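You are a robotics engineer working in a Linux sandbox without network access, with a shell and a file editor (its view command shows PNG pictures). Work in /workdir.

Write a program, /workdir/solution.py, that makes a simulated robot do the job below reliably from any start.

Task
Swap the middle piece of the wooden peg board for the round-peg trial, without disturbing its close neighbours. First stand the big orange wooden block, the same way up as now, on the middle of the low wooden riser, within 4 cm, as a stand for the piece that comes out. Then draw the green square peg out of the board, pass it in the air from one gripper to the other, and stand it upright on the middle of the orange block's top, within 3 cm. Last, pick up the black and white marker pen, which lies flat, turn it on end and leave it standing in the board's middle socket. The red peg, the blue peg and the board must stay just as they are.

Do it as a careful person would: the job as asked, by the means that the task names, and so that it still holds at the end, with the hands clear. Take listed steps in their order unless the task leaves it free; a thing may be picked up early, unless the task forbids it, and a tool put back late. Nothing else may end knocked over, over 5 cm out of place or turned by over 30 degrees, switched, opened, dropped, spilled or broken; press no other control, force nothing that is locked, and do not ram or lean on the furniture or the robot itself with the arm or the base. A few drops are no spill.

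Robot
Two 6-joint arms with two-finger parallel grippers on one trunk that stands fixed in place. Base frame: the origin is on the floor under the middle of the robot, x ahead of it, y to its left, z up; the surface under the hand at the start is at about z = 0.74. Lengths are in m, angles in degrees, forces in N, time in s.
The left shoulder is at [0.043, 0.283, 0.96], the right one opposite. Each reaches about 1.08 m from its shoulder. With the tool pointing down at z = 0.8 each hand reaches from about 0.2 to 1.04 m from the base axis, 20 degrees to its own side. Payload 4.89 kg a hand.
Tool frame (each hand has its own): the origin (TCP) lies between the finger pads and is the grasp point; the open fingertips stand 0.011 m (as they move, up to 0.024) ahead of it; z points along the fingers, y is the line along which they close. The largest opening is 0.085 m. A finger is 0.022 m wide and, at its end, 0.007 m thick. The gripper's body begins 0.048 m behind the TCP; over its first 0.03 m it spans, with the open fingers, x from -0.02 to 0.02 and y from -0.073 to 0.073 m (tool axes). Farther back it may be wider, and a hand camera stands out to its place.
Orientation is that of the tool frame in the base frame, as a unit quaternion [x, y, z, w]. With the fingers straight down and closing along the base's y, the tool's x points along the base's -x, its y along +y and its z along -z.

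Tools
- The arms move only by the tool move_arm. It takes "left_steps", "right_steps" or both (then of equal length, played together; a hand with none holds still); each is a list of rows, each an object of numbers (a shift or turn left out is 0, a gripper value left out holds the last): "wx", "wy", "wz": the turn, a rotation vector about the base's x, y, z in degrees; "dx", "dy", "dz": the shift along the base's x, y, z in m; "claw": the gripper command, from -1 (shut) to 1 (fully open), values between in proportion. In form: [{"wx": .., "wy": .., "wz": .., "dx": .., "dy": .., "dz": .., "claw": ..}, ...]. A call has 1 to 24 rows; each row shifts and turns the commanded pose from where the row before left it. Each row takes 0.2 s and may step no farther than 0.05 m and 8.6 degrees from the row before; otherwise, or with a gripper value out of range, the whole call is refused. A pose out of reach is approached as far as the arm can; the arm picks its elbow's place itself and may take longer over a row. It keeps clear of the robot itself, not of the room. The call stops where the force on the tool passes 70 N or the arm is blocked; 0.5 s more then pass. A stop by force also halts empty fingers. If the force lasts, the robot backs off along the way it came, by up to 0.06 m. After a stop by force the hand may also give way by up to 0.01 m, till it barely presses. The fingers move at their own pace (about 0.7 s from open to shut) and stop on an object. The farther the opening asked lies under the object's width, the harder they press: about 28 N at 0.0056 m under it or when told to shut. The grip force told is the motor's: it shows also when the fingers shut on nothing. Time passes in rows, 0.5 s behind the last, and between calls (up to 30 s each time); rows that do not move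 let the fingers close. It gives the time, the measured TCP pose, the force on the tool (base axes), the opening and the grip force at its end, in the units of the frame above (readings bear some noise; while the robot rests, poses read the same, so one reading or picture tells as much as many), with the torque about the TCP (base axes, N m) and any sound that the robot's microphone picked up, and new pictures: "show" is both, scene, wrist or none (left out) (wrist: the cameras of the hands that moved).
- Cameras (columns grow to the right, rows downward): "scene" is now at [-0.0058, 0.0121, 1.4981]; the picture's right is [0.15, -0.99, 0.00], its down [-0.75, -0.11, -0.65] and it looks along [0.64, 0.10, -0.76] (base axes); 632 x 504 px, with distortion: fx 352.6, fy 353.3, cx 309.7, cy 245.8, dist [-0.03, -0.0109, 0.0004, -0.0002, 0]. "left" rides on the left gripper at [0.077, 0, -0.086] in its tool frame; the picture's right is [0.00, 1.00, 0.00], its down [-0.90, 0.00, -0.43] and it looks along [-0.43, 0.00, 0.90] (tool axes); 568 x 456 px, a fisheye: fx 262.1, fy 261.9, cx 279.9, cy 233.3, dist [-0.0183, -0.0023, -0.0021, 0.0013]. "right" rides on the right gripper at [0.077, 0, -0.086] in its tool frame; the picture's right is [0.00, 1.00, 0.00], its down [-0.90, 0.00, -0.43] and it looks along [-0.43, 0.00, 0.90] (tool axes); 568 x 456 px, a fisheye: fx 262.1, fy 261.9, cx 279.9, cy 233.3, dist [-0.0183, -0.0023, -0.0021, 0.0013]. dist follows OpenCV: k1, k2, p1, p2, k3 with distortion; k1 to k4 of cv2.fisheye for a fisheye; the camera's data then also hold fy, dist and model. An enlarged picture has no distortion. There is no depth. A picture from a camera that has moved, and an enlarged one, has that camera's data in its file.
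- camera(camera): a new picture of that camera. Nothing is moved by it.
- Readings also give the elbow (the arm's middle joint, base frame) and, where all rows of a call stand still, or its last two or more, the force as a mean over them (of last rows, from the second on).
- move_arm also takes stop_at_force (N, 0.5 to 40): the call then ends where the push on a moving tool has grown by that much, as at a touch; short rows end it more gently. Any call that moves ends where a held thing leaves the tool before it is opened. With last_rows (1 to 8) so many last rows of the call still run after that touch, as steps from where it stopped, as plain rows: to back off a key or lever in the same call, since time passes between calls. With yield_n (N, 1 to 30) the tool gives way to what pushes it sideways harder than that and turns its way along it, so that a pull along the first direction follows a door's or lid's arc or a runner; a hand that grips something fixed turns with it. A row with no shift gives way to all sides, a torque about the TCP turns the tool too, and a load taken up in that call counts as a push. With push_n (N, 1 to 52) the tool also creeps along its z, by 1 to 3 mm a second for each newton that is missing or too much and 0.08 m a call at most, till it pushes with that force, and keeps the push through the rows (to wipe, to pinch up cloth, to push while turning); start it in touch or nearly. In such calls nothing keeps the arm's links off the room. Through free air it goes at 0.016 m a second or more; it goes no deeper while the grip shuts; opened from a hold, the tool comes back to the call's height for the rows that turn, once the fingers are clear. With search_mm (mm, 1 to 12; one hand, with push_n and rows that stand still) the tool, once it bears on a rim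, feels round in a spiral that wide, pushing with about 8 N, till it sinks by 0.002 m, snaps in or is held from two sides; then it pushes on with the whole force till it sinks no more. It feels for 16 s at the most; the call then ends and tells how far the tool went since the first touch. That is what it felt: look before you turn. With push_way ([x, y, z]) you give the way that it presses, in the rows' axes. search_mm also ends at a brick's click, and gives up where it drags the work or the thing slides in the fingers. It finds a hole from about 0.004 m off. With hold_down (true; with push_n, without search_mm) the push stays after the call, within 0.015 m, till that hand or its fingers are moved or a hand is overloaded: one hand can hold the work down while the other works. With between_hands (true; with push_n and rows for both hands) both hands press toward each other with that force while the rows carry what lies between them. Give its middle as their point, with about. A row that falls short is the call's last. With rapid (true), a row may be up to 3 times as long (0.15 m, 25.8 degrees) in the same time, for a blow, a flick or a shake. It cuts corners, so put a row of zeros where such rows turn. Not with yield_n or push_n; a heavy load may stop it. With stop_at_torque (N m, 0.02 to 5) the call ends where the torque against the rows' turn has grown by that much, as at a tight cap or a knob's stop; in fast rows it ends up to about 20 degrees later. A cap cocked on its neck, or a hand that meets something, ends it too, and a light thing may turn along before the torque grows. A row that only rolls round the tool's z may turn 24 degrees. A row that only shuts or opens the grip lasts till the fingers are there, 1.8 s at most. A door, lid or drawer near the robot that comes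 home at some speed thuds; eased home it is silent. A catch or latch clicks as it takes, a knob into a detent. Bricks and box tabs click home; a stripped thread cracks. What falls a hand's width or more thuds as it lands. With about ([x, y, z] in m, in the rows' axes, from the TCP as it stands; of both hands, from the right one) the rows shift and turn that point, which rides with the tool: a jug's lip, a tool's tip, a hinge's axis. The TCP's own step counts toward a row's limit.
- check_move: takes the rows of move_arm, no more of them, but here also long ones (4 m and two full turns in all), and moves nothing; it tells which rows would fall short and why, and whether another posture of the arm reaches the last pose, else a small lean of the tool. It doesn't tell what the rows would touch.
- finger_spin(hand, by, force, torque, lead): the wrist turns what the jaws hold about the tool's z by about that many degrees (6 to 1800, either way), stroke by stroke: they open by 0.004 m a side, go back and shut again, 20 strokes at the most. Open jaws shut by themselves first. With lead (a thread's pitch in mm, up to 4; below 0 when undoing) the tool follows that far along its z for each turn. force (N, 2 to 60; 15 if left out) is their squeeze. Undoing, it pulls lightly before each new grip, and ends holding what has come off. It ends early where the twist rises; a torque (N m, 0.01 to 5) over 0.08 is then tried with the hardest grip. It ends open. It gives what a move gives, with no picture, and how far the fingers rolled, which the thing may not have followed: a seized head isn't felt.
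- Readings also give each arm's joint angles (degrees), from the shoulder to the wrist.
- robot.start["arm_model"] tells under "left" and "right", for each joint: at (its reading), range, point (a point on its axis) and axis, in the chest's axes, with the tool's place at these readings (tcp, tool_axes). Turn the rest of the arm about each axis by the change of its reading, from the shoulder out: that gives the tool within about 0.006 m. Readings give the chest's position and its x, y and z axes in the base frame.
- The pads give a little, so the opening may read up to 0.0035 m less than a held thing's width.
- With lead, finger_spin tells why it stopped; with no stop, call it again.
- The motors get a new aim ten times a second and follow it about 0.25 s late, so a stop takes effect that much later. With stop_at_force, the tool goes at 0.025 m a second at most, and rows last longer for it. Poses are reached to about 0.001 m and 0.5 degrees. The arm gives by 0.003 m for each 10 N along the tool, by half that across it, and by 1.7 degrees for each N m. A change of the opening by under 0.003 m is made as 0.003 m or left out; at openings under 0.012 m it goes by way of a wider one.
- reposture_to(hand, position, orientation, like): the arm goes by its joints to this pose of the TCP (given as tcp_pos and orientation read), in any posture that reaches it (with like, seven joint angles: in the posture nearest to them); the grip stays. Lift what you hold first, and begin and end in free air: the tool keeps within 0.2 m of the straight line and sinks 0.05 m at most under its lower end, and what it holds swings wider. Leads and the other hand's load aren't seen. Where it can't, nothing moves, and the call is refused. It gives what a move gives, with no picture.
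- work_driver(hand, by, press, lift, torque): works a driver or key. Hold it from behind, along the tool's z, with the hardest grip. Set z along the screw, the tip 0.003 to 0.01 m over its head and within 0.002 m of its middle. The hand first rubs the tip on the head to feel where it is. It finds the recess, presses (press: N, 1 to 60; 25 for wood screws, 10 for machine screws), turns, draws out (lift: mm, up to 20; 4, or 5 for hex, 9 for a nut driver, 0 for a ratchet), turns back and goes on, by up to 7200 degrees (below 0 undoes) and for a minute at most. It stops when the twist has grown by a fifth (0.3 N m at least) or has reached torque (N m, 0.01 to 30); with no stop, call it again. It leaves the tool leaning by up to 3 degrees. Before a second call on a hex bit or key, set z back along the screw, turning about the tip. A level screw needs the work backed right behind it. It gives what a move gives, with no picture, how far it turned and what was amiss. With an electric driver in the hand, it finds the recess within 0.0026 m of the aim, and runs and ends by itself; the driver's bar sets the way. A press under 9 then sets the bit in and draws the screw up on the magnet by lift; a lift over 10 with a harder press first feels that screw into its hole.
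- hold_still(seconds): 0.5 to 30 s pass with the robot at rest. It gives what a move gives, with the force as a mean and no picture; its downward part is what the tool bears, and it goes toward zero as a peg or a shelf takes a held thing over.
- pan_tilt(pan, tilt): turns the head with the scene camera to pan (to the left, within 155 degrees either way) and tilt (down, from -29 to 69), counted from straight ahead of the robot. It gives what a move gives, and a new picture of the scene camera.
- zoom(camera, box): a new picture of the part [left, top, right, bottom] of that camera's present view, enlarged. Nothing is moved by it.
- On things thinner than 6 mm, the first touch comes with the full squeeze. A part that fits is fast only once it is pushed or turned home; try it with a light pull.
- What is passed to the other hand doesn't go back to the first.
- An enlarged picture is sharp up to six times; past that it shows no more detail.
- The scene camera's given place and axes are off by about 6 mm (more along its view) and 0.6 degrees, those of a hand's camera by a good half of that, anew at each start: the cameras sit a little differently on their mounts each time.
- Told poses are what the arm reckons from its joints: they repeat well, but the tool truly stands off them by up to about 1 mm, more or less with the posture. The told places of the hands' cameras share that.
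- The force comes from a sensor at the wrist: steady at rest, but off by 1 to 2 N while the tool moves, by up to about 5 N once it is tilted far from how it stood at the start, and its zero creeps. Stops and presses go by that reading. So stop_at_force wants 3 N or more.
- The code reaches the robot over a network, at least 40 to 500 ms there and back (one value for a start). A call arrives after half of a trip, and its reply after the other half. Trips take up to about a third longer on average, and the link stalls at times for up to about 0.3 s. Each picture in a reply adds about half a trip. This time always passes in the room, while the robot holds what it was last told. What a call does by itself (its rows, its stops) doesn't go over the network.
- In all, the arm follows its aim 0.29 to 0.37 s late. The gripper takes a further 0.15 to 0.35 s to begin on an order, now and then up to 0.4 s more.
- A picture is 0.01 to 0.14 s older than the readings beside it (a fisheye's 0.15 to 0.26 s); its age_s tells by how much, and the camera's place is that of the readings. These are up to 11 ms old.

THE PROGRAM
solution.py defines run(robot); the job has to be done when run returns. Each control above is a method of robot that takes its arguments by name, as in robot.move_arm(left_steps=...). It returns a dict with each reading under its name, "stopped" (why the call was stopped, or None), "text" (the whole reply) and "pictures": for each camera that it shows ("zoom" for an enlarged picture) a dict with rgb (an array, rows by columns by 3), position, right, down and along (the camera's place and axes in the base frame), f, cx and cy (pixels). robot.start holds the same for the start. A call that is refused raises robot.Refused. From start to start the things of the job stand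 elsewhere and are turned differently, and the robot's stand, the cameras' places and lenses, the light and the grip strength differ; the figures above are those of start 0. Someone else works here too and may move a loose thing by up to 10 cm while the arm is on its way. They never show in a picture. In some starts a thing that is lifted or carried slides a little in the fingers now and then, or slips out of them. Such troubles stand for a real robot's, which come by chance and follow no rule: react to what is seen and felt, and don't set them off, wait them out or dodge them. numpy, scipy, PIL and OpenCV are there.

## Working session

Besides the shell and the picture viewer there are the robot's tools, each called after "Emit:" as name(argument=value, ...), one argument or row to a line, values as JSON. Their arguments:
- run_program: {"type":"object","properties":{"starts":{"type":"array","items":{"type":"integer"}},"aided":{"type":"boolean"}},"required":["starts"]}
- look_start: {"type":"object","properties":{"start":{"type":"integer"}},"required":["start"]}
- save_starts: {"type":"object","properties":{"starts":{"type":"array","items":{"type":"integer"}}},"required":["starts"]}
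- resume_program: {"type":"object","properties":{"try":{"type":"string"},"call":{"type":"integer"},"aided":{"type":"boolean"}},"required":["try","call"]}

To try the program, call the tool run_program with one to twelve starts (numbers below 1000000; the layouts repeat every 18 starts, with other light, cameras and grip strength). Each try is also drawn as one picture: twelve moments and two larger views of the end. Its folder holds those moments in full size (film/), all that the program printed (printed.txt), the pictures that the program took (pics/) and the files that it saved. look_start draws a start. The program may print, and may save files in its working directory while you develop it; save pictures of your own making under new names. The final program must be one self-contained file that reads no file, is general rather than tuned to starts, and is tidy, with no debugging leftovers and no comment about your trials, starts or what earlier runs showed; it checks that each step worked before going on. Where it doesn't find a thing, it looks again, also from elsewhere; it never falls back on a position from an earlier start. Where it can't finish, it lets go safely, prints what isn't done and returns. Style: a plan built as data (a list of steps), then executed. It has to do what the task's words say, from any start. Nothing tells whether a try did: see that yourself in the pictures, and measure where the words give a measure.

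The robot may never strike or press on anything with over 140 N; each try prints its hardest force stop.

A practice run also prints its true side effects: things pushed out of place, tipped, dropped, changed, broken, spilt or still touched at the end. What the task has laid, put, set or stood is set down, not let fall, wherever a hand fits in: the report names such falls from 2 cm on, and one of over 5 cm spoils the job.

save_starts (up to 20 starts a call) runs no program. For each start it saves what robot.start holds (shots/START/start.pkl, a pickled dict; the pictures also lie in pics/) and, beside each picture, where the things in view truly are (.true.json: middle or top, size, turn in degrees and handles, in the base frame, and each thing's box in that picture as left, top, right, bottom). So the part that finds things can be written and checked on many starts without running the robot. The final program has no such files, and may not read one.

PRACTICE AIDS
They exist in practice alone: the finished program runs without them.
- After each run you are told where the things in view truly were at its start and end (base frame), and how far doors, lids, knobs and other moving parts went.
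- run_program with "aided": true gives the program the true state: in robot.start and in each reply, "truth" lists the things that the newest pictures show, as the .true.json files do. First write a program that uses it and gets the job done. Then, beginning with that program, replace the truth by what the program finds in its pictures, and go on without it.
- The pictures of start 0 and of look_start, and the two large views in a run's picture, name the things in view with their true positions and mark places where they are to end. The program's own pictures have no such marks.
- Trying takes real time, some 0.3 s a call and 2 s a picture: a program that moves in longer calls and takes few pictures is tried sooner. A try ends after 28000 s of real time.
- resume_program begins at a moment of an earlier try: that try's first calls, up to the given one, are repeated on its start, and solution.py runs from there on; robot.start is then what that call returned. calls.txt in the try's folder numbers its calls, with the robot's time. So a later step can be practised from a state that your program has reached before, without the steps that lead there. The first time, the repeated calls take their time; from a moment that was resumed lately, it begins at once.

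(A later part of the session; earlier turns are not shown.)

```bash
cd /workdir && cat build.sh && wc -l parts/* && ./build.sh dev && ls runs | tail -5 && cat parts/10_geometry.py parts/30_motion.py
```

```text
#!/bin/sh
cd /workdir
python3 - "$@" <<'PY'
import sys,glob
s="\n\n\n".join(open(f).read().strip("\n") for f in sorted(glob.glob("parts/*.py")))+"\n"
if sys.argv[1:]==["dev"]: s+=open("dev/hooks.py").read()
open("solution.py","w").write(s)
PY
  363 parts/10_geometry.py
  425 parts/20_vision.py
  200 parts/30_motion.py
  188 parts/35_seeing.py
  222 parts/40_grasps.py
  255 parts/50_steps.py
 1653 total
009_start2
009_start5
009_start6
009_start7
010_start14
"""Peg-board swap: block onto the riser, green peg hand to hand onto the block, pen into the socket."""
from collections import Counter
from dataclasses import dataclass, field
from itertools import islice, product

import cv2
import numpy as np
from scipy.spatial.transform import Rotation

# ---------------------------------------------------------------- the things (sizes in m)

TABLE_Z = 0.74
SIZE = {
    "block": np.array([0.135, 0.055, 0.093]),
    "riser": np.array([0.487, 0.238, 0.073]),
    "board": np.array([0.220, 0.080, 0.042]),   # x runs from the red peg to the blue one
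    "peg": np.array([0.030, 0.030, 0.085]),
    "pen": np.array([0.018, 0.018, 0.135]),     # z runs from the butt to the cap
}
PEG_PITCH = 0.07
SOCKET_DEPTH = 0.03
HANDS = ("left", "right")
OTHER = {"left": "right", "right": "left"}
UP = np.array([0.0, 0.0, 1.0])


def size_of(name):
    return SIZE.get(name, SIZE["peg"])


class Trouble(Exception):
    """A step did not work out; thing names what has to be handled anew, if not the step's own thing."""

    def __init__(self, message, thing=None):
        super().__init__(message)
        self.thing = thing


# ---------------------------------------------------------------- poses as 4 x 4 matrices

def make_pose(rotation=None, position=(0, 0, 0)):
    pose = np.eye(4)
    if rotation is not None:
        pose[:3, :3] = rotation
    pose[:3, 3] = position
    return pose


def shift(x=0.0, y=0.0, z=0.0):
    return make_pose(position=(x, y, z))


def turn(axis, degrees):
    return make_pose(Rotation.from_euler(axis, degrees, degrees=True).as_matrix())


def twist(six):
    """Pose from three shifts and a rotation vector."""
    return make_pose(Rotation.from_rotvec(six[3:]).as_matrix(), six[:3])


def inverse(pose):
    return np.linalg.inv(pose)


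def apply(pose, points):
    return points @ np.swapaxes(pose[..., :3, :3], -1, -2) + pose[..., None, :3, 3]


def unit(vector):
    return vector / np.maximum(np.linalg.norm(vector, axis=-1, keepdims=True), 1e-12)


def gap(a, b):
    """Distance (m) and angle (degrees) between two poses."""
    angle = Rotation.from_matrix(a[:3, :3].T @ b[:3, :3]).magnitude()
    return np.linalg.norm(a[:3, 3] - b[:3, 3]), np.degrees(angle)


def heading(vector):
    return np.degrees(np.arctan2(vector[1], vector[0]))


def lean(pose):
    """Angle of a pose's z axis from the vertical, in degrees."""
    return np.degrees(np.arccos(np.clip(pose[2, 2], -1, 1)))


def upright(pose, height):
    """The pose set level, with its middle at the given height."""
    return shift(pose[0, 3], pose[1, 3], height) @ turn("z", heading(pose[:3, 0]))


def levelled(pose):
    """The pose turned as little as may be to set one of its axes vertical."""
    axis = np.argmax(np.abs(pose[2, :3]))
    rotation = Rotation.align_vectors([UP], [pose[:3, axis] * np.sign(pose[2, axis])])[0]
    return make_pose(rotation.as_matrix() @ pose[:3, :3], pose[:3, 3])


def half_height(pose, size):
    return np.abs(pose[2, :3]) @ size / 2


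def beside(points, pose, size):
    """How far points lie outside the outline of a box, seen from above."""
    flat = points[..., :3].copy()
    flat[..., 2] = pose[2, 3]
    return np.linalg.norm(np.maximum(np.abs(apply(inverse(pose), flat)) - size / 2, 0), axis=-1)


def grid(step, low, high):
    """Points over a rectangle, at height zero."""
    return np.stack(np.meshgrid(np.arange(low[0], high[0], step), np.arange(low[1], high[1], step), 0), -1).reshape(-1, 3)


TOOL_DOWN = np.diag([-1.0, 1.0, -1.0])


def tool_poses(coords):
    """Tool poses from rows of x, y, z, heading, roll, tilt.

    With a tilt above zero the fingers lean toward the heading and the camera is underneath."""
    coords = np.atleast_2d(coords)
    poses = np.tile(np.eye(4), (len(coords), 1, 1))
    angles = coords[:, 3:] * [1, 1, -1]
    poses[:, :3, :3] = Rotation.from_euler("ZXY", angles, degrees=True).as_matrix() @ TOOL_DOWN
    poses[:, :3, 3] = coords[:, :3]
    return poses


def tool_pose(position, toward=0.0, tilt=0.0):
    return tool_poses([*position, toward, 0.0, tilt])[0]


def tool_coords(pose):
    angles = Rotation.from_matrix(pose[:3, :3] @ TOOL_DOWN).as_euler("ZXY", degrees=True)
    return np.r_[pose[:3, 3], angles * [1, 1, -1]]


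def line(*coords):
    """Closely spaced tool poses along straight legs through the given tool coordinates."""
    rows = [coords[0]]
    for a, b in zip(coords, coords[1:]):
        count = max(np.linalg.norm(b[:3] - a[:3]) / 0.012, np.abs(b[3:] - a[3:]).max() / 4, 1)
        rows.extend(np.linspace(a, b, int(np.ceil(count)) + 1)[1:])
    return tool_poses(np.array(rows))


def straight(start, end):
    """The short straight path between two tool poses."""
    a, b = tool_coords(start), tool_coords(end)
    b[3:] = a[3:] + (b[3:] - a[3:] + 180) % 360 - 180
    return line(a, b)


# ---------------------------------------------------------------- arms

def fingertip(opening):
    """How far the fingertips stand ahead of the TCP; they swing on links 57 mm long."""
    return np.sqrt(0.057 ** 2 - (opening / 2 - 0.005) ** 2) - 0.033


def hand_balls(opening):
    """Balls (x, y, z, radius) in the tool frame that cover the gripper and its camera."""
    tip, half = fingertip(opening), opening / 2
    balls = [(0.083, 0, -0.099, 0.024), (0.055, 0, -0.12, 0.012), (0, 0, -0.112, 0.04), (0, 0, -0.145, 0.04)]
    for side in (-1, 1):
        balls += [(x, side * (half + 0.004), tip - back, 0.004)
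                  for x in (-0.007, 0.007) for back in (0.004, 0.018, 0.032)]
        balls += [(0, side * (half + 0.016), tip - 0.05, 0.015), (0, side * (0.03 + 0.55 * half), -0.068, 0.02),
                  (0, side * 0.02, -0.08, 0.022)]
    return np.array(balls)


def box_balls(size):
    """Balls (x, y, z, radius) that line the edges and faces of a box."""
    radius = min(size.min() / 2, 0.012)
    axes = [np.linspace(-s / 2 + radius, s / 2 - radius, int(np.ceil((s - 2 * radius) / 0.04)) + 1) for s in size]
    return np.array([(*point, radius) for point in product(*axes)])


class Arm:
    """Closed-form kinematics and a ball model of one six-joint arm, elbow up."""

    def __init__(self, hand, start):
        model = start["arm_model"][hand]
        points = np.array(model["point"]) + start["chest position"]
        across = np.array(model["axis"][1])

        def in_plane(a, b):
            return np.linalg.norm(np.cross(points[a] - points[b], across))

        self.side = 1.0 if hand == "left" else -1.0
        self.base = points[0]
        self.upper, self.fore = in_plane(3, 0), in_plane(4, 3)
        self.wrist = abs((points[6] - points[5]) @ model["axis"][5])
        self.offset = abs((points[5] - points[0]) @ across)
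        self.tool = abs((np.array(model["tcp"]) - model["point"][5]) @ model["axis"][6])
        self.limits = np.array(model["range"])[[0, 1, 3, 4, 5, 6]]

    def solve(self, poses):
        """Joint angles, and the places of the joints, for an array of tool poses; NaN out of reach."""
        def dot(a, b):
            return (a * b).sum(-1)

        along = poses[:, :3, 2]
        centre = poses[:, :3, 3] - self.tool * along
        arm = centre - self.base
        with np.errstate(invalid="ignore"):
            q1 = np.arctan2(-self.side * arm[:, 1], arm[:, 0]) - np.arcsin(self.offset / np.hypot(*arm[:, :2].T))
            ahead = np.stack([np.cos(q1), -self.side * np.sin(q1), 0 * q1], 1)
            inward = np.stack([-np.sin(q1), -self.side * np.cos(q1), 0 * q1], 1)
            q5 = np.arccos(np.clip(dot(along, inward), -1, 1))
            pitch = np.arctan2(-dot(along, ahead), -along[:, 2])
            link = np.cos(pitch)[:, None] * ahead - np.sin(pitch)[:, None] * UP
            wrist = centre - self.wrist * link
            x, z = dot(wrist - self.base, ahead), wrist[:, 2] - self.base[2]
            q3 = np.arccos((x * x + z * z - self.upper ** 2 - self.fore ** 2) / (2 * self.upper * self.fore))
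        q2 = np.arctan2(x, z) - np.arctan2(self.fore * np.sin(q3), self.upper + self.fore * np.cos(q3))
        q4 = (q2 + q3 - pitch + 1.33) % (2 * np.pi) - 1.33
        tool_x = poses[:, :3, 0]
        q6 = -self.side * np.arctan2(dot(np.cross(-link, tool_x), along), dot(-link, tool_x))
        elbow = self.base + self.upper * (np.sin(q2)[:, None] * ahead + np.cos(q2)[:, None] * UP)
        places = dict(inward=inward, elbow=elbow, wrist=wrist, link=link, centre=centre, along=along)
        return np.degrees(np.stack([q1, q2, q3, q4, q5, q6], 1)), places

    def slack(self, angles):
        """Degrees left to the nearest joint limit, stretched elbow or straight wrist; below 0 if none."""
        room = np.minimum(angles - self.limits[:, 0], self.limits[:, 1] - angles).min(1)
        room = np.minimum.reduce([room, angles[:, 2] - 10, angles[:, 4] - 12, 165 - angles[:, 4]])
        return np.nan_to_num(room, nan=-90.0)

    def link_balls(self, places):
        """Balls over the shoulder with the upper arm, over the forearm, and over the wrist."""
        def rod(a, b, radius, count):
            share = np.linspace(0, 1, count)[None, :, None]
            points = a[:, None] * (1 - share) + b[:, None] * share
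            return np.concatenate([points, np.full((*points.shape[:2], 1), radius)], 2)

        inward, elbow, wrist, centre = (places[k] for k in ("inward", "elbow", "wrist", "centre"))
        base = np.broadcast_to(self.base, elbow.shape)
        fore_end = wrist - (self.offset - 0.007) * inward
        upper = np.concatenate([rod(base - 0.14 * UP, base + 0.01 * UP, 0.068, 3),
                                rod(base + 0.14 * inward, elbow + 0.14 * inward, 0.066, 7)], 1)
        fore = np.concatenate([rod(elbow, elbow + 0.05 * inward, 0.062, 2), rod(elbow, fore_end, 0.046, 8)], 1)
        wrists = np.concatenate([rod(fore_end + 0.06 * inward, wrist - 0.02 * places["link"], 0.048, 2),
                                 rod(centre - 0.02 * places["along"], centre + 0.06 * places["along"], 0.046, 3)], 1)
        return upper, fore, wrists


def placed(poses, balls):
    """Balls of the tool frame at each of the tool poses."""
    points = apply(poses, balls[:, :3])
    return np.concatenate([points, np.broadcast_to(balls[:, 3:], (*points.shape[:2], 1))], 2)


def ball_gap(a, b):
    """Smallest gap between two sets of balls, for each pose."""
    apart = np.linalg.norm(a[:, :, None, :3] - b[:, None, :, :3], axis=3)
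    return (apart - a[:, :, None, 3] - b[:, None, :, 3]).min((1, 2))


def box_gap(balls, pose, size):
    outside = np.maximum(np.abs(apply(inverse(pose), balls[..., :3])) - size / 2, 0)
    return (np.linalg.norm(outside, axis=-1) - balls[..., 3]).min(1)


HEAD_POST = np.array([[(-0.05, 0, z, 0.07) for z in np.arange(0.8, 1.6, 0.08)]])
BASE_PLATE = (shift(0.02, 0, 0.76), np.array([0.31, 1.16, 0.08]))
LINK_MARGIN = 0.02


@dataclass
class Space:
    """What one arm has to keep clear of, and what it carries."""
    arm: Arm
    opening: float
    boxes: list                     # (pose, size) of the things that stand about
    walls: list                     # the same for what cannot be passed over
    other_arm: np.ndarray = None    # balls, or None when that arm will make way
    load: np.ndarray = None         # balls of the held thing in the tool frame
    fragile: list = field(default_factory=list)   # boxes that no load should pass over

    def tool_balls(self):
        balls = hand_balls(self.opening)
        return balls if self.load is None else np.vstack([balls, self.load])

    def judge(self, poses):
        """Joint angles, joint slack (degrees) and clearance (m) at each pose."""
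        angles, places = self.arm.solve(poses)
        upper, fore, wrists = self.arm.link_balls(places)
        tool = placed(poses, self.tool_balls())
        links = np.concatenate([fore, wrists], 1) + [0, 0, 0, LINK_MARGIN]
        moving = np.concatenate([tool, links], 1)
        gaps = [(links[..., 2] - links[..., 3]).min(1) - TABLE_Z - 0.02,
                ball_gap(np.concatenate([tool, wrists], 1), upper) - 0.01, ball_gap(tool, fore),
                ball_gap(np.concatenate([moving, upper], 1), HEAD_POST)]
        gaps += [box_gap(moving, pose, size) for pose, size in [*self.boxes, BASE_PLATE]]
        whole = np.concatenate([moving, upper], 1)
        gaps += [box_gap(whole, pose, size) for pose, size in self.walls]
        if self.other_arm is not None:
            gaps.append(ball_gap(whole, self.other_arm) - 0.01)
        return angles, self.arm.slack(angles), np.nan_to_num(np.min(gaps, 0), nan=-1.0)

    def quality(self, poses, margin=0.006):
        """The least joint slack along a path, or None if the arm cannot follow it."""
        angles = self.arm.solve(poses)[0]
        if self.arm.slack(angles).min() < 0 or (len(poses) > 1 and np.abs(np.diff(angles, axis=0)).max() > 25):
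            return None
        _, slack, clear = self.judge(poses)
        return slack.min() if clear.min() >= margin else None

    def lifted(self, path, margin):
        """The path raised just as far as the tool needs to pass over the table and what is on it."""
        balls = placed(path, self.tool_balls())
        ground = np.full(balls.shape[:2], TABLE_Z)
        for pose, size in self.boxes:
            over = beside(balls, pose, size) < balls[..., 3] + margin
            ground = np.where(over, np.maximum(ground, pose[2, 3] + half_height(pose, size)), ground)
        need = (ground + margin + balls[..., 3] - balls[..., 2]).max(1).clip(0)
        steps = np.abs(np.subtract.outer(np.arange(len(path)), np.arange(len(path))))
        raised = path.copy()
        raised[:, 2, 3] += (need[None] - 0.012 * np.maximum(steps - 1, 0)).max(1)
        return np.concatenate([straight(path[0], raised[0]), raised, straight(raised[-1], path[-1])])

    def passes_over_fragile(self, path):
        if self.load is None:
            return False
        balls = placed(path[len(path) // 8:], self.load)
        return any((beside(balls, pose, size) < balls[..., 3] + 0.035).any() for pose, size in self.fragile)

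    def hides(self, pose, eye, points):
        """Whether the arm, or the body of its gripper, is in the line of sight from an eye to the points."""
        gripper = placed(pose[None], hand_balls(self.opening))
        balls = np.concatenate([*self.arm.link_balls(self.arm.solve(pose[None])[1]), gripper], 1)[0]
        balls = balls[balls[:, 3] > 0.01]
        sight = np.linspace(points, np.broadcast_to(eye, points.shape), 60).reshape(-1, 1, 3)
        return (np.linalg.norm(sight - balls[:, :3], axis=2) < balls[:, 3] + 0.01).any()

    def routes(self, start, goal, margin):
        """Free paths between two tool poses: the straight one first, then ever longer detours."""
        a, b = tool_coords(start), tool_coords(goal)
        roll = self.arm.solve(np.array([start, goal]))[0]
        if np.isnan(roll[1]).any():
            return
        swing = self.arm.side * np.nan_to_num((roll[1, 5] - roll[0, 5]) - (roll[1, 0] - roll[0, 0]))
        b[3] += 360 * np.round((a[3] + swing - b[3]) / 360)
        detours = [(0.0, [])]
        for spot, rise, share in product(grid(0.09, (0.3, -0.45), (0.85, 0.7)), (0, 0.15), (0.5, 0, 1)):
            via = a + share * (b - a)
            via[:3] = spot + (min(a[2], b[2]) + rise) * UP
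            legs = np.linalg.norm(via[:3] - a[:3]) + np.linalg.norm(b[:3] - via[:3])
            detours.append((legs + 2 * rise + 0.3 * abs(share - 0.5), [via]))
        detours.sort(key=lambda detour: detour[0])
        ends = self.judge(np.array([start, goal]))[2].min()
        for over_fragile in (False, True):
            for _, vias in detours[:400]:
                path = line(a, *vias, b)
                if self.passes_over_fragile(path) == over_fragile:
                    path = self.lifted(path, margin)
                    if self.quality(path[1:], min(ends - 0.002, 0.012)) is not None:
                        yield path
# ---------------------------------------------------------------- moving the arms

WIDE = 0.085
CLEARANCE = 0.03        # how high a hand and its load pass over what is below them
REST = {"left": tool_pose((0.45, 0.58, 1.10)), "right": tool_pose((0.39, -0.50, 1.10))}


def calls_along(path, pace, gentle=True):
    """Split a path into move_arm calls: lists of poses one row apart, each call eased in and out."""
    moves = np.linalg.norm(np.diff(path[:, :3, 3], axis=0), axis=1)
    turns = Rotation.from_matrix(path[1:, :3, :3] @ np.swapaxes(path[:-1, :3, :3], 1, 2)).as_rotvec()
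    effort = np.r_[0, np.cumsum(np.maximum(moves / pace, np.linalg.norm(turns, axis=1) / min(0.12, 4 * pace)) + 1e-9)]
    calls = int(np.ceil(effort[-1] / 20))
    count = int(np.ceil(effort[-1] / calls))
    speeds = np.r_[0.3, 0.7, np.ones(count - 1), 0.7, 0.3] if gentle and count > 1 else np.ones(count)
    for call in range(calls):
        marks = (call + np.cumsum(speeds) / speeds.sum()) * effort[-1] / calls
        index = np.clip(np.searchsorted(effort, marks) - 1, 0, len(moves) - 1)
        share = ((marks - effort[index]) / (effort[index + 1] - effort[index]))[:, None]
        poses = path[index].copy()
        poses[:, :3, 3] += share * (path[index + 1, :3, 3] - path[index, :3, 3])
        poses[:, :3, :3] = Rotation.from_rotvec(share * turns[index]).as_matrix() @ poses[:, :3, :3]
        yield poses


def rows_through(start, poses):
    rows = []
    for last, pose in zip([start, *poses], poses):
        spin = Rotation.from_matrix(pose[:3, :3] @ last[:3, :3].T).as_rotvec(degrees=True)
        rows.append(dict(zip(("dx", "dy", "dz", "wx", "wy", "wz"), map(float, np.r_[pose[:3, 3] - last[:3, 3], spin]))))
    return rows


class Body:
    """The robot, with what is known of the things around it and in its hands."""

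    def __init__(self, robot):
        self.robot = robot
        self.reading = dict(robot.start)
        self.arms = {hand: Arm(hand, robot.start) for hand in HANDS}
        self.at = {}        # name -> pose of a thing that stands or lies somewhere
        self.held = {}      # hand -> (name, pose of the thing in the tool frame)
        self.lost = {}      # name -> pose in which a thing slipped out of the fingers
        self.walls = []     # (pose, size) of the rooms that the arms keep out of
        self.moved = False  # whether an arm may still be settling

    def call(self, control, **arguments):
        try:
            reply = getattr(self.robot, control)(**arguments)
        except self.robot.Refused as refusal:
            raise Trouble(f"{control} was refused: {refusal}") from None
        self.reading.update(reply)
        return reply

    def tcp(self, hand):
        rotation = Rotation.from_quat(self.reading[hand + "_orientation"]).as_matrix()
        return make_pose(rotation, self.reading[hand + "_tcp_pos"])

    def opening(self, hand):
        return self.reading[hand + "_gripper_width"]

    def holder(self, name):
        return next((hand for hand, (held, _) in self.held.items() if held == name), None)

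    def where(self, name):
        hand = self.holder(name)
        return self.tcp(hand) @ self.held[hand][1] if hand else self.at[name]

    def room_around(self, points):
        """How far points are from the nearest thing, seen from above."""
        return np.min([beside(points, pose, size_of(name)) for name, pose in self.at.items()], 0)

    def load(self, hand):
        """Balls over what a hand holds, in its tool frame."""
        name, inside = self.held[hand]
        return placed(inside[None], box_balls(size_of(name)))[0]

    def arm_balls(self, hand, tcp):
        """Balls over a whole arm with its gripper, at the given tool pose."""
        arm = self.arms[hand]
        gripper = placed(tcp[None], hand_balls(self.opening(hand)))
        balls = np.concatenate([*arm.link_balls(arm.solve(tcp[None])[1]), gripper], 1)
        return balls[:, ~np.isnan(balls[0]).any(1)]

    def space(self, hand, opening=None, touching=(), alone=False):
        """The room of one arm; the things in touching are no obstacles, nor is the other arm if alone."""
        other = OTHER[hand]
        boxes = [(pose, size_of(name)) for name, pose in self.at.items() if name not in touching]
        space = Space(self.arms[hand], self.opening(hand) if opening is None else opening, boxes, self.walls)
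        if not alone:
            space.other_arm = self.arm_balls(other, self.tcp(other))
            if other in self.held:
                space.other_arm = np.hstack([space.other_arm, placed(self.tcp(other)[None], self.load(other))])
        if hand in self.held and self.held[hand][0] not in touching:
            space.load = self.load(hand)
            space.fragile = [(self.at[peg], SIZE["peg"]) for peg in ("red", "blue")]
        return space

    def settle(self):
        if self.moved:
            self.moved = False
            self.call("hold_still", seconds=0.5)
            self.check_hold()

    def check_hold(self, earlier=()):
        """Notice a lost load; earlier tells where a moving hand was a moment ago."""
        for hand, (name, inside) in list(self.held.items()):
            if self.opening(hand) < size_of(name).min() * 0.6:
                del self.held[hand]
                self.lost[name] = dict(earlier).get(hand, self.tcp(hand)) @ inside
                raise Trouble(f"the {name} slipped out of the {hand} hand")

    def move(self, hand, rows, **options):
        self.moved = True
        return self.call("move_arm", **{hand + "_steps": rows}, **options)["stopped"]

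    def follow(self, hand, path, pace, guard=None):
        """Play a path; returns True if a block, or a touch harder than the guard (N), ended it."""
        options = {"stop_at_force": guard} if guard else {}
        for poses in calls_along(path, pace, gentle=not guard):
            stopped = self.move(hand, rows_through(self.tcp(hand), poses), **options)
            earlier = poses[max(self.progress(hand, poses) - 4, 0)]
            if stopped or gap(self.tcp(hand), poses[-1])[0] > 0.004:
                self.call("hold_still", seconds=0.5)
            self.check_hold({hand: earlier})
            if stopped:
                return True
            distance, angle = gap(self.tcp(hand), poses[-1])
            if distance > 0.005 or angle > 2.5:
                raise Trouble(f"the {hand} arm fell short of its path")
        return False

    def progress(self, hand, poses):
        """The index of the pose that the tool is nearest to."""
        return int(np.argmin(np.linalg.norm((poses - self.tcp(hand))[:, :3] * [0.1, 0.1, 0.1, 1], axis=(1, 2))))

    def slide(self, hand, goal, pace=0.015, guard=None):
        """Move the tool straight to a pose; returns True if it felt the touch that it was guarded for."""
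        stopped = self.follow(hand, straight(self.tcp(hand), goal), pace, guard)
        if stopped and not guard:
            raise Trouble(f"the {hand} arm was stopped")
        return stopped

    def travel(self, hand, path):
        """Follow a route. If something unseen is in the way, back off and keep clear of that spot from then on."""
        if self.follow(hand, path, 0.028 if hand in self.held else 0.04):
            self.walls.append((shift(*self.tcp(hand)[:3, 3]), np.array([0.02, 0.02, 0.2])))
            back = path[:self.progress(hand, path) + 1][:-14:-1]
            self.follow(hand, np.array([self.tcp(hand), *back]), 0.015)
            raise Trouble(f"the {hand} arm met something in its way")

    def in_reach(self, hand, path):
        samples = path[np.linspace(0, len(path) - 1, min(len(path), 25)).astype(int)[1:]]
        rows = rows_through(self.tcp(hand), samples)
        return "would fall short" not in self.call("check_move", **{hand + "_steps": rows})["text"]

    def route(self, hand, goal):
        """A free path for the tool to a pose; the other arm makes way if it has to."""
        for path in islice(self.space(hand).routes(self.tcp(hand), goal, CLEARANCE), 12):
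            if self.in_reach(hand, path):
                return path
        other = OTHER[hand]
        if goal is REST[hand] or other in self.held or gap(self.tcp(other), REST[other])[0] < 0.02:
            raise Trouble(f"the {hand} arm has no free route")
        self.go(other, REST[other])
        return self.route(hand, goal)

    def go(self, hand, goal):
        distance, angle = gap(self.tcp(hand), goal)
        if distance > 0.003 or angle > 1:
            self.travel(hand, self.route(hand, goal))

    def rest(self, hands=HANDS):
        """Take the empty hands out of the way and out of the scene camera's view."""
        for hand in sorted(hands, key=lambda hand: -self.tcp(hand)[2, 3]):
            if hand not in self.held:
                self.go(hand, REST[hand])

    def set_fingers(self, hand, opening):
        self.move(hand, [{"claw": float(np.clip(2 * opening / WIDE - 1, -1, 1))}])

    def grasp(self, hand, name):
        """Shut the fingers on a thing; True if they stop at its width."""
        self.set_fingers(hand, 0)
        self.settle()
        if abs(self.opening(hand) - size_of(name).min() + 0.001) > 0.0045:
            return False
        inside = inverse(self.tcp(hand)) @ self.where(name)
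        inside[1, 3] = 0.0
        self.held[hand] = (name, inside)
        self.at.pop(name, None)
        return True

    def release(self, hand, opening):
        name, inside = self.held.pop(hand)
        if not self.holder(name):
            self.at[name] = self.tcp(hand) @ inside
        self.set_fingers(hand, opening)
```

```bash
cd /workdir && cat parts/50_steps.py
```

```text
# ---------------------------------------------------------------- the steps

TOUCH_N = 4.0
LOOSE_GRIP = 0.01       # a thing that has slid this far in the fingers is gripped anew
NEAR_ENOUGH = {"block": 0.03, "green": 0.022, "pen": 0.025}
MOST_SETBACKS = 8       # for each thing


def make_room(job, _):
    """Draw the hands in before they swing aside, and see how far the table reaches."""
    for hand in HANDS:
        job.go(hand, shift(x=min(0.42 - job.tcp(hand)[0, 3], 0)) @ job.tcp(hand))
    job.rest()
    job.table = job.scene()
    job.fence_off()


def survey(job, _):
    """Find the things, and learn from the red and blue pegs how each camera sits on its mount."""
    for name in ("board", "riser", "block"):
        job.find(name, UNSURE_HEIGHT)
    job.at["green"] = in_socket(job.at["board"], "green")
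    views = job.close_up(job.at["board"], 0.14)
    for hand in HANDS:
        for pose in job.viewpoints(hand, job.at["green"][:3, 3] + 0.02 * UP, 3):
            job.go(hand, pose)
            views.append(job.view(hand))
        job.rest()
    for spread in (0.009, 0.004, 0.002):
        fits = [track(LOOKS["board"], job.at["board"], [view], spread, UNSURE_HEIGHT) for view in views]
        fits = [fit for fit in fits if fit.match > 0.5]
        if len(fits) < 3:
            raise Trouble("the board's pegs do not show clearly")
        job.note("board", calibrate(job.at["board"], fits))
    job.at["green"] = in_socket(job.at["board"], "green")
    job.find("riser")
    job.spot("pen", [job.scene()], TABLE)


def aim(job, name):
    """Bring an open hand over a thing, following it until it keeps still; returns the grip."""
    grip = job.choose_grip(name)
    for _ in range(8):
        job.rest([OTHER[grip.hand]])
        job.set_fingers(grip.hand, OPENING[name])
        job.go(grip.hand, raised(grip.pose, HOVER))
        before = job.at[name]
        if not job.spot_again(name, [job.view(grip.hand)]):
            raise Trouble(f"the {name} is not where it was")
        distance, angle = gap(before, job.at[name])
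        grip.pose = job.at[name] @ inverse(before) @ grip.pose
        if distance > 0.015 or angle > 8:
            grip = job.choose_grip(name)
        elif distance < 0.004 and angle < 3:
            job.slide(grip.hand, raised(grip.pose, 0.04))
            if job.still_there(name, grip.hand):
                return grip
            job.slide(grip.hand, raised(grip.pose, HOVER))
    raise Trouble(f"the {name} does not keep still")


def set_down(job, hand, depth):
    """Lower a held thing until it touches, let go and withdraw."""
    name = job.held[hand][0]
    job.slide(hand, raised(job.tcp(hand), -depth), 0.003, TOUCH_N)
    job.release(hand, OPENING[name])
    job.slide(hand, withdrawn(name, job.tcp(hand)))


def put_aside(job, hand):
    job.go(hand, raised(job.choose_spot(hand), CLEARANCE))
    set_down(job, hand, 2 * CLEARANCE)


def pick(job, name):
    if job.holder(name):
        return
    for hand in list(job.held):
        put_aside(job, hand)
    job.rest()
    job.find(name)
    grip = aim(job, name)
    hand, lift = grip.hand, CLEARANCE + 0.025 * job.in_board(name)
    if job.slide(hand, grip.pose, 0.005, guard=6) or not job.grasp(hand, name):
        job.set_fingers(hand, OPENING[name])
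        job.slide(hand, raised(job.tcp(hand), HOVER))
        raise Trouble(f"the fingers missed the {name}")
    job.slide(hand, raised(job.tcp(hand), lift), 0.008)
    if job.check_grip(hand) > LOOSE_GRIP:
        set_down(job, hand, lift)
        raise Trouble(f"the {name} slid in the fingers")
    if grip.makeshift:
        put_aside(job, hand)
        raise Trouble(f"the {name} lay awkwardly and has been shifted")


def hand_over(job, name):
    giver = job.holder(name)
    taker = OTHER[giver]
    if giver == job.taker:
        return
    job.rest()
    job.go(giver, job.choose_meeting(giver))
    job.check_grip(giver)
    job.set_fingers(taker, OPENING[name])
    for _ in range(4):
        job.go(taker, taking_grip(job.where(name), job.tcp(giver)) @ APPROACH)
        if job.check_grip(giver, [taker]) < 0.005:
            break
    if job.slide(taker, taking_grip(job.where(name), job.tcp(giver)), 0.005, guard=6) or not job.grasp(taker, name):
        job.set_fingers(taker, OPENING[name])
        job.slide(taker, job.tcp(taker) @ APPROACH)
        raise Trouble("the second hand missed the peg")
    job.release(giver, OPENING[name])
    job.taker = taker
    job.slide(giver, job.tcp(giver) @ APPROACH)
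    job.rest()
    job.check_grip(taker)


def carry(job, name, goal):
    """Carry a held thing low, and see that it is still well held before it has to rise."""
    hand = job.holder(name)
    path = job.route(hand, goal)
    rise = np.argmax(path[:, 2, 3] > path[0, 2, 3] + 0.015) - 2
    if name == "block" and rise > 6:
        job.travel(hand, path[:rise])
        if job.check_grip(hand) > LOOSE_GRIP:
            put_aside(job, hand)
            raise Trouble(f"the {name} slid in the fingers")
        path = path[rise - 1:]
    job.travel(hand, path)


def check_standing(job, name):
    """Judge, from where it was last seen, whether a thing stands at its place."""
    offset = (job.at[name] - job.place_of(name))[:3, 3]
    slant = lean(end_down(job.at[name], make_pose(TOOL_DOWN)) if name == "pen" else job.at[name])
    if np.linalg.norm(offset) > NEAR_ENOUGH[name] or abs(offset[2]) > 0.01 or slant > 15:
        job.placed.discard(name)
        raise Trouble(f"the {name} does not stand at its place", name)
    job.placed.add(name)


def confirm(job, name, hand_views=()):
    """Look at the place where a thing should stand, and elsewhere if it does not show there."""
    if not job.shows(name, [*hand_views, *job.close_up(job.place_of(name), 0.12)]):
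        job.placed.discard(name)
        job.rest()
        job.find(name)
    check_standing(job, name)


def put(job, name):
    hand, height = job.holder(name), PAUSE_HEIGHT[name]
    if name == "green":
        views = job.close_up(job.at["block"], 0.16)
        if not job.shows("block", views) and job.spot_again("block", views):
            check_standing(job, "block")
    pose = job.choose_place(name)
    carry(job, name, raised(pose, height))
    for _ in range(4):
        job.check_grip(hand)
        thing, place = end_down(job.where(name), job.tcp(hand)), job.place_of(name)
        pose = upright(shift(*place[:3, 3]) @ make_pose(thing[:3, :3]), place[2, 3]) @ inverse(thing) @ job.tcp(hand)
        distance, angle = gap(raised(pose, height), job.tcp(hand))
        if distance < 0.004 and angle < 2.5:
            break
        if ease(job.space(hand, OPENING[name], (name,)), [*descent(pose, height), withdrawn(name, pose)]) is None:
            pose = job.choose_place(name)
        job.go(hand, raised(pose, height))
    job.slide(hand, raised(pose, height))
    touched = (job.slide(hand, raised(pose, 0.008), 0.004, TOUCH_N)
               or job.slide(hand, raised(pose, -0.012), 0.001, TOUCH_N))
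    if not touched or job.tcp(hand)[2, 3] - pose[2, 3] > 0.02:
        job.slide(hand, raised(pose, height))
        raise Trouble(f"the {name} did not touch down where it should")
    job.release(hand, OPENING[name])
    job.at[name] = levelled(job.at[name])
    job.at[name][2, 3] = job.place_of(name)[2, 3]
    job.slide(hand, withdrawn(name, job.tcp(hand)), 0.01)
    confirm(job, name, [job.view(hand)])


def finish(job, _):
    """The peg, standing at its height over the riser, also vouches for the block under it."""
    job.rest()
    for name in ("green", "pen"):
        confirm(job, name)


@dataclass(frozen=True)
class Step:
    title: str
    action: callable
    thing: str = None


PLAN = [
    Step("take the arms out of the view", make_room),
    Step("find the things and calibrate the cameras", survey),
    Step("pick up the orange block", pick, "block"),
    Step("stand the block on the middle of the riser", put, "block"),
    Step("draw the green peg out of the board", pick, "green"),
    Step("pass the peg to the other gripper", hand_over, "green"),
    Step("stand the peg on the middle of the block", put, "green"),
    Step("pick up the marker pen", pick, "pen"),
    Step("stand the pen in the middle socket", put, "pen"),
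    Step("take the hands clear and check the result", finish),
]


def back_off(job):
    """Lift the empty hands away from whatever they are near."""
    for hand in HANDS:
        if hand not in job.held and job.tcp(hand)[2, 3] < 1.0:
            job.slide(hand, job.tcp(hand) @ shift(z=-0.06))
    job.rest()


def let_go(job):
    for hand in list(job.held):
        put_aside(job, hand)
    back_off(job)


def attempt(action, *arguments):
    """Run an action; returns the trouble that it met, if any."""
    try:
        action(*arguments)
    except Trouble as trouble:
        return trouble
    return None


def run(robot):
    job, index, setbacks = Job(robot), 0, Counter()
    while index < len(PLAN):
        step = PLAN[index]
        job.setbacks = setbacks[step.thing]
        trouble = None if step.thing in job.placed else attempt(step.action, job, step.thing)
        if trouble is None:
            index += 1
            continue
        thing = trouble.thing or step.thing
        print(f"{step.title}: {trouble}")
        setbacks[thing] += 1
        if setbacks[thing] > MOST_SETBACKS:
            attempt(let_go, job)
            print("Not done:", "; ".join(step.title for step in PLAN[index:] if step.thing not in job.placed))
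            return
        attempt(back_off, job)
        if thing and not job.holder(thing):
            index = [step.thing for step in PLAN].index(thing)
    print("The job is done.")
```

```bash
cd /workdir && ls -la runs/ | tail -8; ls runs/010_start14; grep -v '^\s*$' runs/010_start14/printed.txt | head -60; cat parts/35_seeing.py
```

```text
drwxr-xr-x  4 agent agent 4096 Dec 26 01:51 009_start15
drwxr-xr-x  4 agent agent 4096 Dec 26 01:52 009_start16
drwxr-xr-x  4 agent agent 4096 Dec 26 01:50 009_start17
drwxr-xr-x  4 agent agent 4096 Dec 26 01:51 009_start2
drwxr-xr-x  4 agent agent 4096 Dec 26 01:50 009_start5
drwxr-xr-x  4 agent agent 4096 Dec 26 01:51 009_start6
drwxr-xr-x  4 agent agent 4096 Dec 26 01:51 009_start7
drwxr-xr-x  4 agent agent 4096 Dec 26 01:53 010_start14
calls.txt
film
film.png
look.pkl
pics
printed.txt
solution.py
# ---------------------------------------------------------------- finding the things

TABLE = ((0.2, -0.6), (1.15, 0.85))
HEAD_POSES = ((10, 50), (40, 55), (-25, 50), (10, 68))
LOOKOUTS = (("left", (0.45, 0.35, 1.08)), ("right", (0.45, -0.15, 1.08)),
            ("left", (0.75, 0.3, 1.08)), ("right", (0.75, -0.15, 1.12)))
LYING = turn("y", 90)
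POSTURES = {"green": (np.eye(4), LYING), "pen": (LYING,)}
SUPPORTS = {"block": ("riser",), "green": ("riser", "board", "block"), "pen": ("riser", "board")}
GOOD_MATCH = {"block": 0.62, "riser": 0.55, "board": 0.55, "green": 0.55, "pen": 0.55}
CLEAR_MATCH = 0.78


def on_top(support, support_name, name):
    """The pose of a thing that stands on the middle of another's top."""
    return make_pose(position=support[:3, 3] + UP * (size_of(support_name)[2] + size_of(name)[2]) / 2)


def in_socket(board, name, place=0):
    """The pose of a peg or the pen that stands in one of the board's sockets."""
    return board @ shift(place * PEG_PITCH, 0, (SIZE["board"][2] + size_of(name)[2]) / 2 - SOCKET_DEPTH)


def nearest_twin(name, pose, last):
    """Of the poses in which a thing looks the same, the likeliest after the one it last had."""
    if name == "green" and lean(pose) > 45:     # a peg that topples leaves its foot behind
        behind = last @ [0, 0, -0.25, 1]
        if pose[:2, 2] @ (pose[:2, 3] - behind[:2]) < 0:
            pose = pose @ turn("x", 180)
    twins = [pose @ turn("z", angle) for angle in range(0, 360, LOOKS[name].symmetry)]
    return min(twins, key=lambda twin: gap(twin, last)[1])


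class Observer(Body):
    """The robot with its cameras."""

    def __init__(self, robot):
        super().__init__(robot)
        self.cameras = {name: Camera(name) for name in ("scene", *HANDS)}
        self.head, self.overview = None, None
        self.table = None       # a picture of the table with the arms out of the way

    def view(self, hand):
        self.settle()
        return View(self.call("camera", camera=hand)["pictures"][hand], self.cameras[hand])

    def scene(self, head=HEAD_POSES[0]):
        self.settle()
        picture = self.call("pan_tilt", pan=head[0], tilt=head[1])["pictures"]["scene"]
        self.head, self.overview = head, View(picture, self.cameras["scene"])
        return self.overview

    def close_up(self, pose, half):
        """A list with an enlarged scene picture of what is within half (m) of a pose; empty if out of view."""
        self.settle()
        point = (inverse(self.overview.pose()) @ pose)[:3, 3]
        centre, seen = self.overview.pixels(point)
        if not seen:
            if self.head == HEAD_POSES[0]:
                return []
            self.scene()
            return self.close_up(pose, half)
        reach = half * self.overview.lens["f"] / point[2] * np.array([1.2, 1.0])
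        box = np.clip([centre - reach, centre + reach], 0, self.overview.rgb.shape[1::-1]).astype(int)
        picture = self.call("zoom", camera="scene", box=box.ravel().tolist())["pictures"]["zoom"]
        return [View(picture, self.cameras["scene"])]

    def outlooks(self):
        """Pictures of the table, from one place after another."""
        for head in HEAD_POSES:
            yield self.scene(head)
        for hand, position in LOOKOUTS:
            if hand not in self.held:
                self.go(hand, tool_pose(position))
                view = self.view(hand)
                self.rest([hand])
                yield view

    def bareness(self, spots):
        """For each spot, the share of the surroundings that shows as bare table."""
        patches = (spots * [1, 1, 0] + TABLE_Z * UP)[:, None] + grid(0.04, (-0.08, -0.08), (0.09, 0.09))
        return self.table.colour_at("wood", apply(inverse(self.table.pose()), patches))[0].mean(1)

    def fence_off(self):
        """Keep the arms from reaching out past the table's right edge, where other equipment stands."""
        view, sides = self.scene(HEAD_POSES[2]), np.arange(0, -1, -0.01)
        points = np.array([[(x, y, TABLE_Z) for x in np.arange(0.45, 0.75, 0.02)] for y in sides])
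        wood = view.colour_at("wood", apply(inverse(view.pose()), points))[0].mean(1)
        edge = sides[wood > 0.5].min(initial=-0.3)
        self.walls.append((shift(1.02, edge - 0.56, 1.0), np.array([1.0, 1.0, 2.0])))

    def seats(self, name, region, eye):
        """The ways in which a thing may rest in a region, in sight of an eye: (look, posture, places of its middle)."""
        look, size = LOOKS[name], size_of(name)
        places = grid(look.step, *region) + TABLE_Z * UP
        for support in SUPPORTS.get(name, ()):
            if support in self.at:
                pose, outline = self.at[support], size_of(support)
                top = pose[2, 3] + outline[2] / 2
                away = beside(places, pose, outline)
                sighted = places + (eye - places) * (top - places[:, 2:]) / (eye[2] - places[:, 2:])
                hidden = (beside(sighted, pose, outline) < 1e-3) & (support == "riser")
                places[away < 1e-3, 2] = top
                places = places[(away < 1e-3) | ((away > size.min() / 2 - look.step) & ~hidden)]
        for posture, level in product(POSTURES.get(name, (np.eye(4),)), np.unique(places[:, 2])):
            yield look, posture, places[places[:, 2] == level] + UP * half_height(posture, size)
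        if name == "green":
            socket = in_socket(self.at["board"], name)[:3, 3]
            yield LOOKS["seated green"], np.eye(4), socket + grid(0.005, (-0.01, -0.01), (0.011, 0.011))

    def note(self, name, pose):
        self.at[name] = nearest_twin(name, pose, self.at.get(name, self.lost.get(name, pose)))
        if name == "board":
            self.at.update(red=in_socket(pose, "red", -1), blue=in_socket(pose, "blue", 1))

    def in_board(self, name):
        """Whether a thing has one end in the middle socket."""
        ends = apply(self.at[name], np.outer((-0.5, 0.5), UP) * size_of(name))
        return np.linalg.norm(ends - self.at["board"][:3, 3] + 0.009 * UP, axis=1).min() < 0.025

    def socket_free(self):
        return "green" not in self.at or not self.in_board("green")

    def sighting(self, name, view, region, freedom):
        """The best fit of a resting thing in one picture, or None if there is no good one."""
        seats = self.seats(name, region, view.pose()[:3, 3])
        fits = [search(look, view, posture, places, freedom) for look, posture, places in seats]
        if name == "pen" and self.socket_free():
            fits.append(fit_in_socket(in_socket(self.at["board"], name), [view]))
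        fits = [fit for fit in fits if fit and fit.merit > fit.match >= GOOD_MATCH[name]]
        return max(fits, key=lambda fit: fit.merit, default=None)

    def spot(self, name, views, region, freedom=RESTING):
        """Search pictures for a resting thing in a region until one shows it clearly; True if it is there."""
        fits = []
        for view in views:
            fit = self.sighting(name, view, region, freedom)
            if fit and view is self.overview:
                for closer in self.close_up(fit.pose, 0.07 + 0.7 * size_of(name).max()):
                    fit = self.sighting(name, closer, region, freedom)
            if fit:
                fits.append(fit)
                if fit.match >= CLEAR_MATCH:
                    break
        if fits:
            self.note(name, max(fits, key=lambda fit: fit.merit).pose)
        return bool(fits)

    def spot_again(self, name, views, reach=0.14):
        middle = self.at[name][:2, 3]
        return self.spot(name, views, (middle - reach, middle + reach))

    def find(self, name, freedom=RESTING):
        """Search the whole table for a thing."""
        if not self.spot(name, self.outlooks(), TABLE, freedom):
            raise Trouble(f"the {name} is nowhere to be seen")

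    def shows(self, name, views):
        """Whether a thing shows where it was set down; its pose is refined if so."""
        if not views:
            return False
        fit = (fit_in_socket(in_socket(self.at["board"], name), views) if name == "pen"
               else track(LOOKS[name], self.at[name], views, 0.003))
        if fit.match > 0.45:
            self.note(name, fit.pose)
        return fit.match > 0.45

    def still_there(self, name, hand):
        """Whether a thing is where the open fingers of a hand are about to come down on it."""
        pose = self.at[name]
        look = LOOKS["seated green" if name == "green" and self.in_board(name) else name]
        fit = track(look, pose, [self.view(hand)], 0.002)
        across = (fit.pose - pose)[:3, 3] @ self.tcp(hand)[:3, 1]
        return fit.match > 0.4 and abs(across) < 0.004 and gap(pose, fit.pose)[1] < 8

    def check_grip(self, hand, witnesses=()):
        """See how a held thing lies in the fingers; returns how far (m) it has slid."""
        name, inside = self.held[hand]
        views = [self.view(camera) for camera in (hand, *witnesses)] + self.close_up(self.where(name), 0.12)
        tool = self.tcp(hand)
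        fit = fit_in_fingers(LOOKS[name], tool, inside, views)
        if fit.match < 0.25:
            return 0.0
        now = inverse(tool) @ fit.pose
        self.held[hand] = (name, now)
        return np.linalg.norm(inverse(now)[:3, 3] - inverse(inside)[:3, 3])
```

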